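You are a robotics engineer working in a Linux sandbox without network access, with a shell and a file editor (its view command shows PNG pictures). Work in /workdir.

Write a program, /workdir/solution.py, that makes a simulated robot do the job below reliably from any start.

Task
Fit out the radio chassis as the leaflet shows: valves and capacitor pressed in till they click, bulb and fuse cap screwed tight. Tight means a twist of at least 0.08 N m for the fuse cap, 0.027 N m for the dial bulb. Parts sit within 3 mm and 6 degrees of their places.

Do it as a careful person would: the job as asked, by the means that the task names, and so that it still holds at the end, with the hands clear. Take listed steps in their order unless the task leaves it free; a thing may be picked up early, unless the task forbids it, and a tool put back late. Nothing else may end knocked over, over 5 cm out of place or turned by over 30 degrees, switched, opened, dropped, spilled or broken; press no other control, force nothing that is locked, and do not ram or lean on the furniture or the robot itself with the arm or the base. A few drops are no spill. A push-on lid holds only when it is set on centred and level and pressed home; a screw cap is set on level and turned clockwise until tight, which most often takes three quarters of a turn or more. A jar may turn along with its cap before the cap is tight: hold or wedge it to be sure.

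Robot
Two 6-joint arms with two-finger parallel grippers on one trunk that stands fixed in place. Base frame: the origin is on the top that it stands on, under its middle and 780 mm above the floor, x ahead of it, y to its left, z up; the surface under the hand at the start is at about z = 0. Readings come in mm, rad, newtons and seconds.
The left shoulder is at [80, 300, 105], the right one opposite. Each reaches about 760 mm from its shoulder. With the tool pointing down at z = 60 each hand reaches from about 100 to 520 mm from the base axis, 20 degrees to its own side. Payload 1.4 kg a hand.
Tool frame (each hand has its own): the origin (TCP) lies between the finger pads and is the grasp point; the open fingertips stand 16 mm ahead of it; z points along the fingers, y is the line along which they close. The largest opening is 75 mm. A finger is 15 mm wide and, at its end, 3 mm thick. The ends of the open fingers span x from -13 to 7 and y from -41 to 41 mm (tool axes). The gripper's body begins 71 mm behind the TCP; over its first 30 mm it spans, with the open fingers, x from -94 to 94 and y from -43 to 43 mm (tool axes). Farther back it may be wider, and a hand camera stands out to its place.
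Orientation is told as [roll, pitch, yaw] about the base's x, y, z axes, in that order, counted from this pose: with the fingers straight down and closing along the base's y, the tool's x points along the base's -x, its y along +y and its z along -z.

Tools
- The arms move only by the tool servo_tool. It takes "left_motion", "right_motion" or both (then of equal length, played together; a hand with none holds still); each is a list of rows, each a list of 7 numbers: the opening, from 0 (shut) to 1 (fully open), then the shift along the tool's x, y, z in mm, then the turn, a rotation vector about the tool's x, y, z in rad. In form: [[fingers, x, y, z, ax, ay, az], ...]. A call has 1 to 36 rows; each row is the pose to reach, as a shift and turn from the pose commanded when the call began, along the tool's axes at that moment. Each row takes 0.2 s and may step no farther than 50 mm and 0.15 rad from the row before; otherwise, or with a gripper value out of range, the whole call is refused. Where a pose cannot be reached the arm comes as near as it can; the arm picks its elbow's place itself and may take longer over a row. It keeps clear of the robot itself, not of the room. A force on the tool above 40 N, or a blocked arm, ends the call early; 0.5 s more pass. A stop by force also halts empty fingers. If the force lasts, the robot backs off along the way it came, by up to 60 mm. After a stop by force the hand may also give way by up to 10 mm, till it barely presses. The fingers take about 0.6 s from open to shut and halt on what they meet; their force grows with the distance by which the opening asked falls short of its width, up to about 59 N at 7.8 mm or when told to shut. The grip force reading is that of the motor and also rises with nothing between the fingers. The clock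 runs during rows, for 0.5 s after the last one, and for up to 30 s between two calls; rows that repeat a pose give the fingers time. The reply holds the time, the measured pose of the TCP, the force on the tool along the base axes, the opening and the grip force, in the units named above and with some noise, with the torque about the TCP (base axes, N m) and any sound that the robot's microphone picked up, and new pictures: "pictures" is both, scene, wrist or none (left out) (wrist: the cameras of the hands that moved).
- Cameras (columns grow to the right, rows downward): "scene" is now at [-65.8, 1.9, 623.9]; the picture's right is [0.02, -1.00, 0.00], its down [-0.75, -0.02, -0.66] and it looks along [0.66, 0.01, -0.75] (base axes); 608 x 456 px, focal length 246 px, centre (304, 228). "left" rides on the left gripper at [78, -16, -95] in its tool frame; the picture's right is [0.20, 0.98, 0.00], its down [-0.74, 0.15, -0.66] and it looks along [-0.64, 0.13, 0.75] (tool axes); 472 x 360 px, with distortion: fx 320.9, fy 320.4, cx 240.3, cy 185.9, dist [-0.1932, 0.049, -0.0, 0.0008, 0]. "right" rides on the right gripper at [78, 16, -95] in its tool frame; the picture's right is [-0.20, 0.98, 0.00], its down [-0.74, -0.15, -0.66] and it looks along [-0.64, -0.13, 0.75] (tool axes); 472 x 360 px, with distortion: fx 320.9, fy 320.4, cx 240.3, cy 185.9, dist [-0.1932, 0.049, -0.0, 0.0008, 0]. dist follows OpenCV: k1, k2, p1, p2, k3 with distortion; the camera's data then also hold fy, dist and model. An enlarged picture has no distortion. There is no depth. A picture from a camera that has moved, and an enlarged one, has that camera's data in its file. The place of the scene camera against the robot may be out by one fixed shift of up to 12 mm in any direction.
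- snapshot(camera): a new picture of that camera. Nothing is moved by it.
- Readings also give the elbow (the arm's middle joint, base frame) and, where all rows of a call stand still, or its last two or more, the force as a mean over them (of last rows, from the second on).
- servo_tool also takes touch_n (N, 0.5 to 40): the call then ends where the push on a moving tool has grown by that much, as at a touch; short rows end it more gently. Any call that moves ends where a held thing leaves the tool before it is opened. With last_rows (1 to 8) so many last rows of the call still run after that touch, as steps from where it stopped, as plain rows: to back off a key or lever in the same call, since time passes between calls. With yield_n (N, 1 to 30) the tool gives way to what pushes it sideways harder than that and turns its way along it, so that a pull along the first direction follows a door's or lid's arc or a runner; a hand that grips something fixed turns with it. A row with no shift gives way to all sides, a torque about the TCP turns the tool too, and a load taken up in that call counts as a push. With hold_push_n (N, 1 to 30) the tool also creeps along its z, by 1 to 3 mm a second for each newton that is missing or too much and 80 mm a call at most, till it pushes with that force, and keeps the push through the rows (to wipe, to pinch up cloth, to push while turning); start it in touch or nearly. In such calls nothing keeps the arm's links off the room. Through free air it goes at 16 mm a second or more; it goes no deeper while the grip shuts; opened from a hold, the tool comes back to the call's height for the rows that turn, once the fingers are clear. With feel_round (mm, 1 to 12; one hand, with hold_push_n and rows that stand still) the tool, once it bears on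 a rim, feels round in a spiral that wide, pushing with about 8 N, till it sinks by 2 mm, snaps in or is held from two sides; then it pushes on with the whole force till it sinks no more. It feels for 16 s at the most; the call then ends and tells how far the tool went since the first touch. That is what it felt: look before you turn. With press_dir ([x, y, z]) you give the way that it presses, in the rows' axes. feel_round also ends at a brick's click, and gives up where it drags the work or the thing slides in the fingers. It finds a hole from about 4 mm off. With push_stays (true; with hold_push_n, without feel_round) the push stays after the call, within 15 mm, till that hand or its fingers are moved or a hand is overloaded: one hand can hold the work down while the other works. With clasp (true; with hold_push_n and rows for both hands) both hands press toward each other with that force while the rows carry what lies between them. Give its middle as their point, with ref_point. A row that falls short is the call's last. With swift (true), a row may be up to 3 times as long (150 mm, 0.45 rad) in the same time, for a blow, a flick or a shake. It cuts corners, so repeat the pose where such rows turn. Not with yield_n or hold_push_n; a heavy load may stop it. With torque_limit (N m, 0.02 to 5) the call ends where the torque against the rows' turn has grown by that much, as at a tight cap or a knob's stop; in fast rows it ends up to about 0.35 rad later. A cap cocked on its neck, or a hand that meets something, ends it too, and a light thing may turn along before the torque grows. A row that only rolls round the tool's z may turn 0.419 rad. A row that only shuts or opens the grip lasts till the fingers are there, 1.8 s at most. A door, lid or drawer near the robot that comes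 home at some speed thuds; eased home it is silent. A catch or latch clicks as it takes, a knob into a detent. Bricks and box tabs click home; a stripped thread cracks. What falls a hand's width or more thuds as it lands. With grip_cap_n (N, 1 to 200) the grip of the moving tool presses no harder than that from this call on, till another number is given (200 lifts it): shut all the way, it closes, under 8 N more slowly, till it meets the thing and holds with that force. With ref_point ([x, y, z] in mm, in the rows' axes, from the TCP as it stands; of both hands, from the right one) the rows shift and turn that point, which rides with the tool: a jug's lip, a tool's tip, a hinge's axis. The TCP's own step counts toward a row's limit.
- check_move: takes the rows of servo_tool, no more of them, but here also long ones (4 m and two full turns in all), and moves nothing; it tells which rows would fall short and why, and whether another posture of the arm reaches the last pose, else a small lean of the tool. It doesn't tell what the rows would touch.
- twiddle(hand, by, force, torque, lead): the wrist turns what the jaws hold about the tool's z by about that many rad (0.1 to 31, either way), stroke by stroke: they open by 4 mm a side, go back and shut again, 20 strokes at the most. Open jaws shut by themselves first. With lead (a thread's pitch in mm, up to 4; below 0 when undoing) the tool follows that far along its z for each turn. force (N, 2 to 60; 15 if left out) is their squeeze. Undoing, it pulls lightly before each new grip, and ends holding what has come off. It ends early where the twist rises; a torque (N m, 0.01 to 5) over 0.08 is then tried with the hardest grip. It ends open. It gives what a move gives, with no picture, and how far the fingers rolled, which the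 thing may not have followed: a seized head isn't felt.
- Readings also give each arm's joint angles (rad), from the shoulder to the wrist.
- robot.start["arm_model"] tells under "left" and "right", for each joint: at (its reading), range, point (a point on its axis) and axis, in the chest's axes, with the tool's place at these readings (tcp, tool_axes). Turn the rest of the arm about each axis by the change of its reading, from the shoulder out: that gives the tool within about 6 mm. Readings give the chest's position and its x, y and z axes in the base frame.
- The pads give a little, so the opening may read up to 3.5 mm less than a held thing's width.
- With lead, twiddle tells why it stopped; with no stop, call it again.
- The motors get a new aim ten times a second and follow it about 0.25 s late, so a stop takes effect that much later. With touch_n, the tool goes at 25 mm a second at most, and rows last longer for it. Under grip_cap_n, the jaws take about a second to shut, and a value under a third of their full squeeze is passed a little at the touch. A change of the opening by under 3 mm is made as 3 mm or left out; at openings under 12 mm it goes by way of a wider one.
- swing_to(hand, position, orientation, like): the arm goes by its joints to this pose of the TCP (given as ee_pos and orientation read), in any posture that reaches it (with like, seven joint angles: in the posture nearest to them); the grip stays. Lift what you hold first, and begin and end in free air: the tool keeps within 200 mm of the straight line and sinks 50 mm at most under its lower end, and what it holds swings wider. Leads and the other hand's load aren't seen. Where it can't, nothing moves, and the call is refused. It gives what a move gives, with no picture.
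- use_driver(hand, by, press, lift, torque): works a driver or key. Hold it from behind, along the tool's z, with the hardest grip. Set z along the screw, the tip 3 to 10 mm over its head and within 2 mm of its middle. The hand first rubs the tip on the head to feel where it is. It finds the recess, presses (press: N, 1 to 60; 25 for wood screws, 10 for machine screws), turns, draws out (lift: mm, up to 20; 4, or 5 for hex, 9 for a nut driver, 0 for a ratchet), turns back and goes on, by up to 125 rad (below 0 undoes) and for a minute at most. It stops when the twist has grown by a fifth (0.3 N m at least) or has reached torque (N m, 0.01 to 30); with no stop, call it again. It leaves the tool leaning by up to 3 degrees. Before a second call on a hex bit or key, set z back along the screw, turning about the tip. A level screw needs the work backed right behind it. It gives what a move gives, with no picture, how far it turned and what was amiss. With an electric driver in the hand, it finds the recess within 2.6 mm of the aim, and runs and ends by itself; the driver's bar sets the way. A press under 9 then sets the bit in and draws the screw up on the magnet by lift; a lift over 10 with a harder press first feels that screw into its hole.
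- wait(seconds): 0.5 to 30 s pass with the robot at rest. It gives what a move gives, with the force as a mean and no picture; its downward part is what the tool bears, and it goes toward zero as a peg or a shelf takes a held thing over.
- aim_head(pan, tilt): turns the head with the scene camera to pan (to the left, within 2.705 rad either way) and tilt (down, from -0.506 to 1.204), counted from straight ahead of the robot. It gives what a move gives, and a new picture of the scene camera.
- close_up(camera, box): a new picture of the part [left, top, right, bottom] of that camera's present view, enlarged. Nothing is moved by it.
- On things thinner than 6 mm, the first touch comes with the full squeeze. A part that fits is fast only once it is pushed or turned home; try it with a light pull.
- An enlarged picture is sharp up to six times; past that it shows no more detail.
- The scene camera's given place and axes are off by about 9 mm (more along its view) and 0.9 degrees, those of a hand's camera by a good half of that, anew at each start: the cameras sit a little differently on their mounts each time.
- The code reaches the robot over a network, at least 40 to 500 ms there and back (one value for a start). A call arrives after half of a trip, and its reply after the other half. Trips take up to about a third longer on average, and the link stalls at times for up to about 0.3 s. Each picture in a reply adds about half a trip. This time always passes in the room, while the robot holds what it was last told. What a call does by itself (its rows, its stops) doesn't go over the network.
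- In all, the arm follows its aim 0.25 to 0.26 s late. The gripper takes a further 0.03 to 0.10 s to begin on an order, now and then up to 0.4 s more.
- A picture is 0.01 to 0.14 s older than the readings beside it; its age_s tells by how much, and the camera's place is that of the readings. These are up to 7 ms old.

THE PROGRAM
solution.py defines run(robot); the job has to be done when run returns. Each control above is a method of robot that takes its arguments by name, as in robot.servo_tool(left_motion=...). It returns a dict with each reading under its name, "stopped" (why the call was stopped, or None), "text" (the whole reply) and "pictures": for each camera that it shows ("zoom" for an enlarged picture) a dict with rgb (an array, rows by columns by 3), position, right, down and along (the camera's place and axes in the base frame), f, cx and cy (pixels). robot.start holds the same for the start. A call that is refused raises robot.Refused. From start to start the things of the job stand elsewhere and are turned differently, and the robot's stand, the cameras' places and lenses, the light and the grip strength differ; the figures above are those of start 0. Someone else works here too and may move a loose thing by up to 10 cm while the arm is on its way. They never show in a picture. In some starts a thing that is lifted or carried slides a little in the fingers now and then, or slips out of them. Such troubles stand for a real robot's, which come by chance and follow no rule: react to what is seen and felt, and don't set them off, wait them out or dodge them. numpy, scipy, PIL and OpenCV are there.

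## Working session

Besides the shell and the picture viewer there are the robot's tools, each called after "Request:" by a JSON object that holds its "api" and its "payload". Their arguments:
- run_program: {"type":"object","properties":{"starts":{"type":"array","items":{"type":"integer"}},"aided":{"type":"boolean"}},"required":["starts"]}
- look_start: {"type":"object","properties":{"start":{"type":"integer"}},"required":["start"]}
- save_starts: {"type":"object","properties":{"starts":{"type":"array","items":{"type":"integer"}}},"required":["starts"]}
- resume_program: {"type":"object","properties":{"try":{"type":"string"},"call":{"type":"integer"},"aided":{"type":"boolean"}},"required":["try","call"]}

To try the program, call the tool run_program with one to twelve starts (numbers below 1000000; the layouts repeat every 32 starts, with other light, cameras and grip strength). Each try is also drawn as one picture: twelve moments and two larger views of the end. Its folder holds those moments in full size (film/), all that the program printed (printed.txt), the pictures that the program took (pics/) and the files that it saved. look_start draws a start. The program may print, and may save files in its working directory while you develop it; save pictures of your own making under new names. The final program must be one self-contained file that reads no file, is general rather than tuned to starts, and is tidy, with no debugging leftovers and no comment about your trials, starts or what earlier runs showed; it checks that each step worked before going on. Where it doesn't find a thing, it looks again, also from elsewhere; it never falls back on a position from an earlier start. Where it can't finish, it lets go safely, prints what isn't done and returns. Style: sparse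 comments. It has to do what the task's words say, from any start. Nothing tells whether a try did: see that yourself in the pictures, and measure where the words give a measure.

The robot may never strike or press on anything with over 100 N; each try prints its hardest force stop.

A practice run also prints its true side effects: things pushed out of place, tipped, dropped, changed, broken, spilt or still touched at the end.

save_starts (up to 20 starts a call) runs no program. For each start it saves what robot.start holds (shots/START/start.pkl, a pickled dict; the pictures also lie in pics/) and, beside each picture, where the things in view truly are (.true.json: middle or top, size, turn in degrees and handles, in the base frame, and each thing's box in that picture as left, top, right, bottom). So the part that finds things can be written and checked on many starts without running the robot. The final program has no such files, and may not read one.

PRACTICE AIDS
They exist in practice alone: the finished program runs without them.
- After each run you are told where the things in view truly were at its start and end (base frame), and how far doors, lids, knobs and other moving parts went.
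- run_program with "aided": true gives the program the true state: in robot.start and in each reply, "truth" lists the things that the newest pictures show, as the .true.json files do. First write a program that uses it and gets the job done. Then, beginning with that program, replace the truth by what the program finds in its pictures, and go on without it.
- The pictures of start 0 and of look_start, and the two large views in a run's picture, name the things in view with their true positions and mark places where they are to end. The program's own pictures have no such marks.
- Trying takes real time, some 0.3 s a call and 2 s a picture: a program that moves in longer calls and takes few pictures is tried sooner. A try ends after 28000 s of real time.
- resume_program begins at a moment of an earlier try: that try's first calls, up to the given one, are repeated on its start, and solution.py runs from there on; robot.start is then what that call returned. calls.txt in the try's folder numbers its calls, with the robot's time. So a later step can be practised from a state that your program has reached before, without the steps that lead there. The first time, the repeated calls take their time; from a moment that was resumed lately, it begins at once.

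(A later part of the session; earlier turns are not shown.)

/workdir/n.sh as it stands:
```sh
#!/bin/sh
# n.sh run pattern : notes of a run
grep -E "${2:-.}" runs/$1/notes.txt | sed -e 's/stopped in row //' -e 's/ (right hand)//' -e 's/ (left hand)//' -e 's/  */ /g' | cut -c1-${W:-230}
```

```bash
cd /workdir && grep -h -B4 -A2 snap runs/00[78]*/printed.txt runs/008*/notes.txt | sed 's/  */ /g' | cut -c1-220 | head -60; echo; W=200 ./n.sh 009_start3 'TRY spiral|sink|left|hover'; W=200 ./n.sh 009_start8 'TRY spiral|sink|left|hover';  W=200 ./n.sh 009_start4 'TRY spiral|sink|left|hover'; (time ./py t_plan.py 6) 2>&1 | tail -5
```

```text
 in hand 0.63 foot moved [ 0.11 -0.04 -0.07] axis [-0.34 -0.01 -0.94] 0.06115124297475162
 over: off [-0.21 0.26 11.7 ] [0. 0. 1.]
 [push 12 3] t=100.2 stop=None F=[-4.6, 1.9, 4.0] M=[0.05, -0.02, -0.01] open=37.7 grip=26.4 T=[ 39.75 45.63 114.13] left joints allow a turn about the tool's z of: [2.094, -1.92] | the left tool went since the first tou
 foot [41.25 43.85 54.55] [-0.02 0.03 1. ]
 [push 30 None] t=103.8 stop=None F=[-6.8, 3.6, 28.2] M=[0.22, 0.02, -0.02] open=37.7 grip=26.6 T=[ 37.81 46.03 103.16] left joints allow a turn about the tool's z of: [2.094, -1.92] | heard: snap
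 foot [39.84 43.73 43.61] [-0.03 0.04 1. ]
 in hand 0.57 foot moved [ 2.82 0.92 -1.54] axis [-0.4 -0.02 -0.92] 3.422018347966461
--
 in hand 0.9 foot moved [ 0.05 0.01 -0.07] axis [-0.33 -0.01 -0.94] 0.09631986089829986
 over: off [-0.93 -0.72 10.97] [0. 0. 1.]
 [push 12 3] t=149.9 stop=None F=[0.0, 0.5, 15.0] M=[-0.01, 0.06, 0.04] open=30.8 grip=46.6 T=[ 40.22 -76.97 106.52] right joints allow a turn about the tool's z of: [2.094, -2.094] | the right tool went since the first 
 foot [ 40.99 -76.63 54.14] [-0.01 -0.01 1. ]
 [push 30 None] t=153.6 stop=None F=[-5.1, -2.1, 30.6] M=[0.07, -0.24, -0.01] open=30.8 grip=46.9 T=[ 37.88 -79.16 96.77] right joints allow a turn about the tool's z of: [2.094, -2.094] | heard: snap
 foot [ 38.89 -78.78 44.4 ] [-0.01 -0.01 1. ]
 in hand 0.78 foot moved [ 0.52 -0.21 -0.44] axis [-0.35 -0. -0.94] 0.7224507267526514
--
 in hand 0.62 foot moved [ 0.01 -0.08 0.06] axis [-0.34 0.01 -0.94] 0.03308464659968074
 over: off [ 0.01 -0.04 11.58] [-0. -0. 1.]
 [push 12 3] t=130.1 stop=None F=[1.2, -1.9, 12.4] M=[0.05, 0.04, -0.01] open=37.7 grip=27.6 T=[ 38.58 45.97 113.53] left joints allow a turn about the tool's z of: [2.094, -2.094] | the left tool went since the first to
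 foot [42.22 43.48 53.97] [-0.03 0.03 1. ]
 [push 30 None] t=135.1 stop=None F=[-5.7, 0.2, 31.5] M=[-0.09, -0.19, 0.01] open=37.7 grip=27.3 T=[ 36.79 46.2 103.02] left joints allow a turn about the tool's z of: [2.094, -2.094] | heard: snap
 foot [41.03 43.09 43.53] [-0.04 0.04 1. ]
 in hand 0.57 foot moved [ 3.27 1.09 -1.81] axis [-0.4 -0.01 -0.91] 3.833313728857136
--
 in hand 0.9 foot moved [-0.01 -0.26 -0.09] axis [-0.34 0.02 -0.94] 0.4315666641682608
 over: off [-1.04 0.2 11.25] [-0. -0. 1.]
 [push 12 3] t=188.0 stop=None F=[-5.1, -4.7, 7.1] M=[0.04, -0.09, -0.03] open=30.7 grip=54.7 T=[ 36.33 -76.2 105.65] right joints allow a turn about the tool's z of: [1.92, -2.094] | the right tool went since the first 
 foot [ 40.06 -74.21 53.74] [-0.03 -0.01 1. ]
 [push 30 None] t=193.0 stop=None F=[-6.1, -6.6, 28.1] M=[0.29, -0.12, -0.04] open=30.7 grip=54.6 T=[ 34.49 -77.22 95.94] right joints allow a turn about the tool's z of: [1.92, -2.094] | heard: snap
 foot [ 38.58 -74.81 44.07] [-0.04 -0.02 1. ]
 in hand 0.76 foot moved [ 1.88 -0.17 -1.08] axis [-0.38 0.02 -0.93] 2.3285792804631233
--
 down chassis 0.77 tool err [ 1.3 -0.57 -0.66] part 0.75 slid [-1.71 -0.35 1.11] 1.2 deg FOOT [0.92 1.12 1.03] [-0.02 -0.01] F [5.6, 3.9, 3.0]
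 bottom chassis 0.78 tool err [ 0.87 -0.32 0.07] part 0.75 slid [-0.2 0.05 0.14] 0.1 deg FOOT [1.11 1.33 0.95] [-0.02 -0.01] F [5.4, 4.0, 5.4]
 [push 12] t=286.0 stop=None F=[1.0, 0.2, 13.6] M=[-0.24, 0.3, 0.04] open=29.0 grip=55.2 T=[ 37.54 -18.85 109.46] right joints allow a turn about the tool's z of: [2.094, -2.094]
 [push 18] t=288.3 stop=None F=[-2.8, -3.3, 19.7] M=[-0.29, 0.28, 0.03] open=29.0 grip=55.2 T=[ 37.61 -19.29 107.73] right joints allow a turn about the tool's z of: [2.094, -2.094]
 [push 24] t=290.6 stop=None F=[-5.5, -6.6, 22.9] M=[-0.21, 0.23, 0.01] open=29.0 grip=55.4 T=[ 37.8 -18.95 105.48] right joints allow a turn about the tool's z of: [2.094, -2.094] | heard: snap
 [relax] t=292.8 stop=None F=[-4.9, -5.1, 5.1] M=[0.11, -0.01, 0.04] open=29.0 grip=55.2 T=[ 38.14 -18.66 108.78] right joints allow a turn about the tool's z of: [2.094, -2.094]
 seated chassis 0.77 tool err [ 1.18 -0.72 1.3 ] part 0.70 slid [-0.39 0.01 0.2 ] 0.2 deg FOOT [ 1.95 1.62 -0.32] [-0.02 -0.02] F [-4.9, -5.1, 5.1]

8 sight left 0.73 982 [-3.32 2.84 7.93]
10 sight left 0.73 1020 [4.05 0.45 3.16]
12 sight left 0.73 888 [-0.95 0.3 0.05]
14 sight left 0.66 679 [ 2.33 0.37 -1.59]
16 sight left 0.67 572 [1.73 0.53 1.27]
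18 sight left 0.67 988 [-0.71 0.02 -2.31]
20 sight left 0.75 868 [-0. 0.05 0.31]
22 sight left 0.79 840 [-0.36 -1.41 -0.72]
24 sight left 0.77 788 [ 0.31 -0.79 0.53]
71 hover 0.89 tool err [ 0.38 0.29 -0.27] part 0.8 slid [-0.06 0.07 0.06] 0.3 deg FOOT [-0.42 0.68 28.38] [ 0.01 -0.01]
104 TRY spiral (1.2, 0) IN from [-1.07 0.2 19.03] to [ 0.67 1.39 15.29] calls 1 t=10 [([0.3, 1.9, 16.5], -63.0, 2)] | F [1.2, 0.8, 3.1] M [0.0, 0.02, 0.01] o 11.6 g 53 
113 TRY spiral (-1.2, 0.6) IN from [-1.41 1.27 21.64] to [ 1.79 0.69 16.72] calls 2 t=14 [([0.3, 1.9, 17.5], -64.0, 2)] | F [3.1, 1.7, 3.7] M [-0.05, 0.04, 0.02] o 11.6 g 53 
123 TRY spiral (0, -1.2) IN from [-1.52 -2.72 20.6 ] to [ 1.94 -0.13 13.72] calls 3 t=19 [([0.3, 1.9, 15.5], -63.0, 1)] | F [-5.0, -2.7, -0.4] M [-0.01, -0.06, -0.02] o 11.6 g 53 
133 TRY spiral (-1.8, -1) IN from [-2.85 -0.98 20.99] to [ 1.55 1.15 13.14] calls 3 t=19 [([0.3, 1.9, 15.5], -64.0, 1)] | F [-1.6, -1.1, 1.6] M [0.0, -0.07, -0.03] o 11.6 g 53 
206 TRY spiral (0, 0) IN from [-1.06 0.19 21.83] to [ 1.37 0.57 15.76] calls 1 t=10 [([0.3, 1.9, 16.5], -63.0, 2)] | F [1.8, 0.4, 4.4] M [-0.06, 0.02, -0.01] o 11.6 g 53 
208 sink [ 1.69 0.28 13.48] [([0.3, 1.9, 15.5], -63.0, 2)] | F [-5.2, -2.9, 0.7] M [-0.03, -0.12, -0.01] o 11.6 g 53 
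210 sink [ 1.88 -0.42 12.5 ] [([0.3, 1.9, 14.5], -63.0, 2)] | F [-6.7, -2.4, 5.8] M [-0.02, -0.09, -0.05] o 11.6 g 53 
212 sink [ 1.68 0.16 10.02] [([0.3, 1.9, 12.5], -63.0, 2)] | F [-4.6, -2.6, 10.7] M [0.0, -0.05, 0.0] o 11.6 g 53 
216 left [([0.3, 1.9, 12.5], -63.0, 2)]
8 sight left 0.79 954 [-6.88 3.65 -3.6 ]
10 sight left 0.76 1022 [ 2.86 -2.58 0.36]
12 sight left 0.8 903 [1.79 1.58 1.05]
14 sight left 0.72 629 [-0.21 0.28 -0.84]
16 sight left 0.72 605 [-2.47 0.05 1.45]
18 sight left 0.79 863 [1.45 0.34 0.42]
20 sight left 0.83 844 [ 0.34 -0.62 -0.75]
22 sight left 0.81 796 [ 0.92 -1.08 -0.25]
67 hover 0.85 tool err [-0.11 -0.56 -0.84] part 0.88 slid [ 0.17 -0.2 0.1 ] 0.7 deg FOOT [-1.12 -1.5 13.73] [0.02 0. ]
72 TRY spiral (1.2, 0) IN from [ 0.79 -0.15 9.56] to [ 0.45 0.34 -1.61] calls 1 t=12 [([-0.2, 0.3, -0.5], 180.0, 1)] | F [0.2, 1.4, 5.6] M [0.06, 0.14, -0.01] o 25.2 g 55 
80 TRY spiral (-1.2, 0.6) IN from [-2.26 -1.11 8.67] to [ 0.09 0.9 -0.74] calls 1 t=12 [([-0.2, 0.3, -0.5], 180.0, 1)] | F [3.2, 3.6, 4.0] M [0.03, 0.03, 0.0] o 25.2 g 55 
88 TRY spiral (0, -1.2) IN from [-0.21 -0.92 7.76] to [ 0.64 -0.36 -1.36] calls 1 t=12 [([-0.2, 0.3, -0.5], 180.0, 1)] | F [-2.7, -2.3, 1.1] M [-0.02, 0.0, 0.0] o 25.2 g 55 
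98 TRY spiral (-1.8, -1) IN from [-3.31 -1.56 9.97] to [ 0.24 0.56 -0.79] calls 3 t=22 [([-0.2, 0.3, -0.5], 180.0, 1)] | F [0.6, 1.2, 3.3] M [0.05, 0.04, 0.04] o 25.2 g 55 
193 TRY spiral (0, 0) IN from [-0.4 -2.31 8.92] to [-0.02 0.35 -1.23] calls 1 t=12 [([0.8, 0.3, -0.5], -180.0, 0)] | F [1.4, 1.6, 4.5] M [-0.05, 0.13, 0.01] o 25.2 g 55 
195 sink [ 0.87 -0.34 -1.2 ] [([-0.2, 0.3, -0.5], -180.0, 1)] | F [-0.3, 0.0, 4.1] M [0.0, 0.01, -0.01] o 25.2 g 55 
197 sink [ 0.76 -0.36 -1.57] [([-0.2, 0.3, -0.5], -180.0, 1)] | F [0.9, 2.4, 10.6] M [-0.09, 0.14, -0.05] o 25.2 g 55 
199 sink [ 1.01 -0.67 -2.06] [([-0.2, 0.3, -0.5], -179.0, 1)] | F [-4.7, -3.0, 6.7] M [-0.07, 0.04, -0.04] o 25.2 g 55 
203 left [([0.8, 0.3, -0.5], -180.0, 0)]
8 sight left 0.62 987 [10.14 4.46 4.29]
10 sight left 0.62 952 [ 2.1 -0.17 0.5 ]
12 sight left 0.63 858 [1.77 1.99 0.23]
14 sight left 0.6 427 [-1.75 4.1 -1.39]
16 sight left 0.6 975 [ 1.48 2.56 -1.12]
18 sight left 0.64 973 [ 3.03 -0.04 -0.3 ]
20 sight left 0.7 818 [ 1.16 -2.16 -0.63]
22 sight left 0.67 879 [-0.29 -1.12 -0.01]
71 hover 0.83 tool err [ 0.04 0.59 -0.17] part 0.85 slid [0.1 0.02 0.03] 0.2 deg FOOT [-1.15 -0.65 16.62] [0.01 0. ]
78 TRY spiral (1.2, 0) OUT from [1.88 0.1 9.25] to [ 3.64 -0.26 8.85] calls 3 t=18 [([3.8, 0.7, 8.5], 41.0, 1)] | F [-2.1, -0.1, -0.7] M [-0.05, -0.06, -0.02] o 31.8 g 52 
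86 TRY spiral (-1.2, 0.6) IN from [-3.95 -0.51 9.26] to [-2.08 0.35 2.75] calls 1 t=9 [([-0.2, 0.7, 2.5], 41.0, 0)] | F [1.8, 0.7, 0.9] M [-0.05, 0.04, -0.03] o 31.8 g 52 
94 TRY spiral (0, -1.2) IN from [-0.43 -0.97 9.77] to [-0.16 -0.4 -0.36] calls 1 t=9 [([-0.2, 0.7, -0.5], 41.0, 1)] | F [-4.3, -1.0, 0.5] M [0.01, 0.07, 0.02] o 31.8 g 51 
104 TRY spiral (-1.8, -1) OUT from [-4.57 -1.41 9.04] to [-1.61 -2.25 8.58] calls 3 t=18 [([-1.2, -1.3, 8.5], 41.0, 1)] | F [-2.2, 0.2, 0.6] M [-0.05, -0.04, 0.02] o 31.8 g 52 
206 TRY spiral (0, 0) OUT from [-2.4 -1. 10.09] to [ 1.8 -0.45 8.55] calls 3 t=18 [([2.8, 1.7, 8.5], 43.0, 1)] | F [-3.7, -0.8, 1.7] M [-0.09, 0.03, -0.04] o 31.8 g 51 
229 sink [-1.29 0.39 -0.75] [([1.8, 0.7, -0.5], 42.0, 0)] | F [-1.4, -0.2, 5.2] M [-0.07, 0.02, 0.0] o 31.8 g 51 
231 sink [-1.2 0.26 -1.38] [([1.8, 0.7, -0.5], 42.0, 0)] | F [-0.5, 0.3, 13.5] M [-0.18, 0.14, -0.01] o 31.8 g 51 
233 sink [-1.35 0.73 -1.37] [([1.8, 0.7, -0.5], 42.0, 1)] | F [-0.9, -1.6, 13.4] M [-0.27, 0.28, 0.01] o 31.8 g 51 
237 left [([1.8, 0.7, -0.5], 41.0, 0)]
6 38s/6s bul:R2/110(10) L1/70(6) R0/20(1)  fus:R0/20(3)  fus:R0/20(0)  lar:L0/20(0)  cap:R1/-48(10) L0/30(1)  red:R2/110(9) L1/-48(3) R0/20(0)  sma:L1/-55(7) L0/20(0)  sma:L2/100(10) R1/-55(7) L0/20(0)  sma:L2/-90(17) R2/100(9) R2/100(9) R2/100(9) R2/100(9) R2/100(9) R2/100(9)  scr:L0/20(0)  scr:L0/20(0)  scr:R0/20(0)  cop:R0/20(1)  sil:L1/-48(6) L0/20(1) 

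real	0m38.772s
user	0m37.370s
sys	0m1.144sgrep: runs/008*/notes.txt: No such file or directory
```

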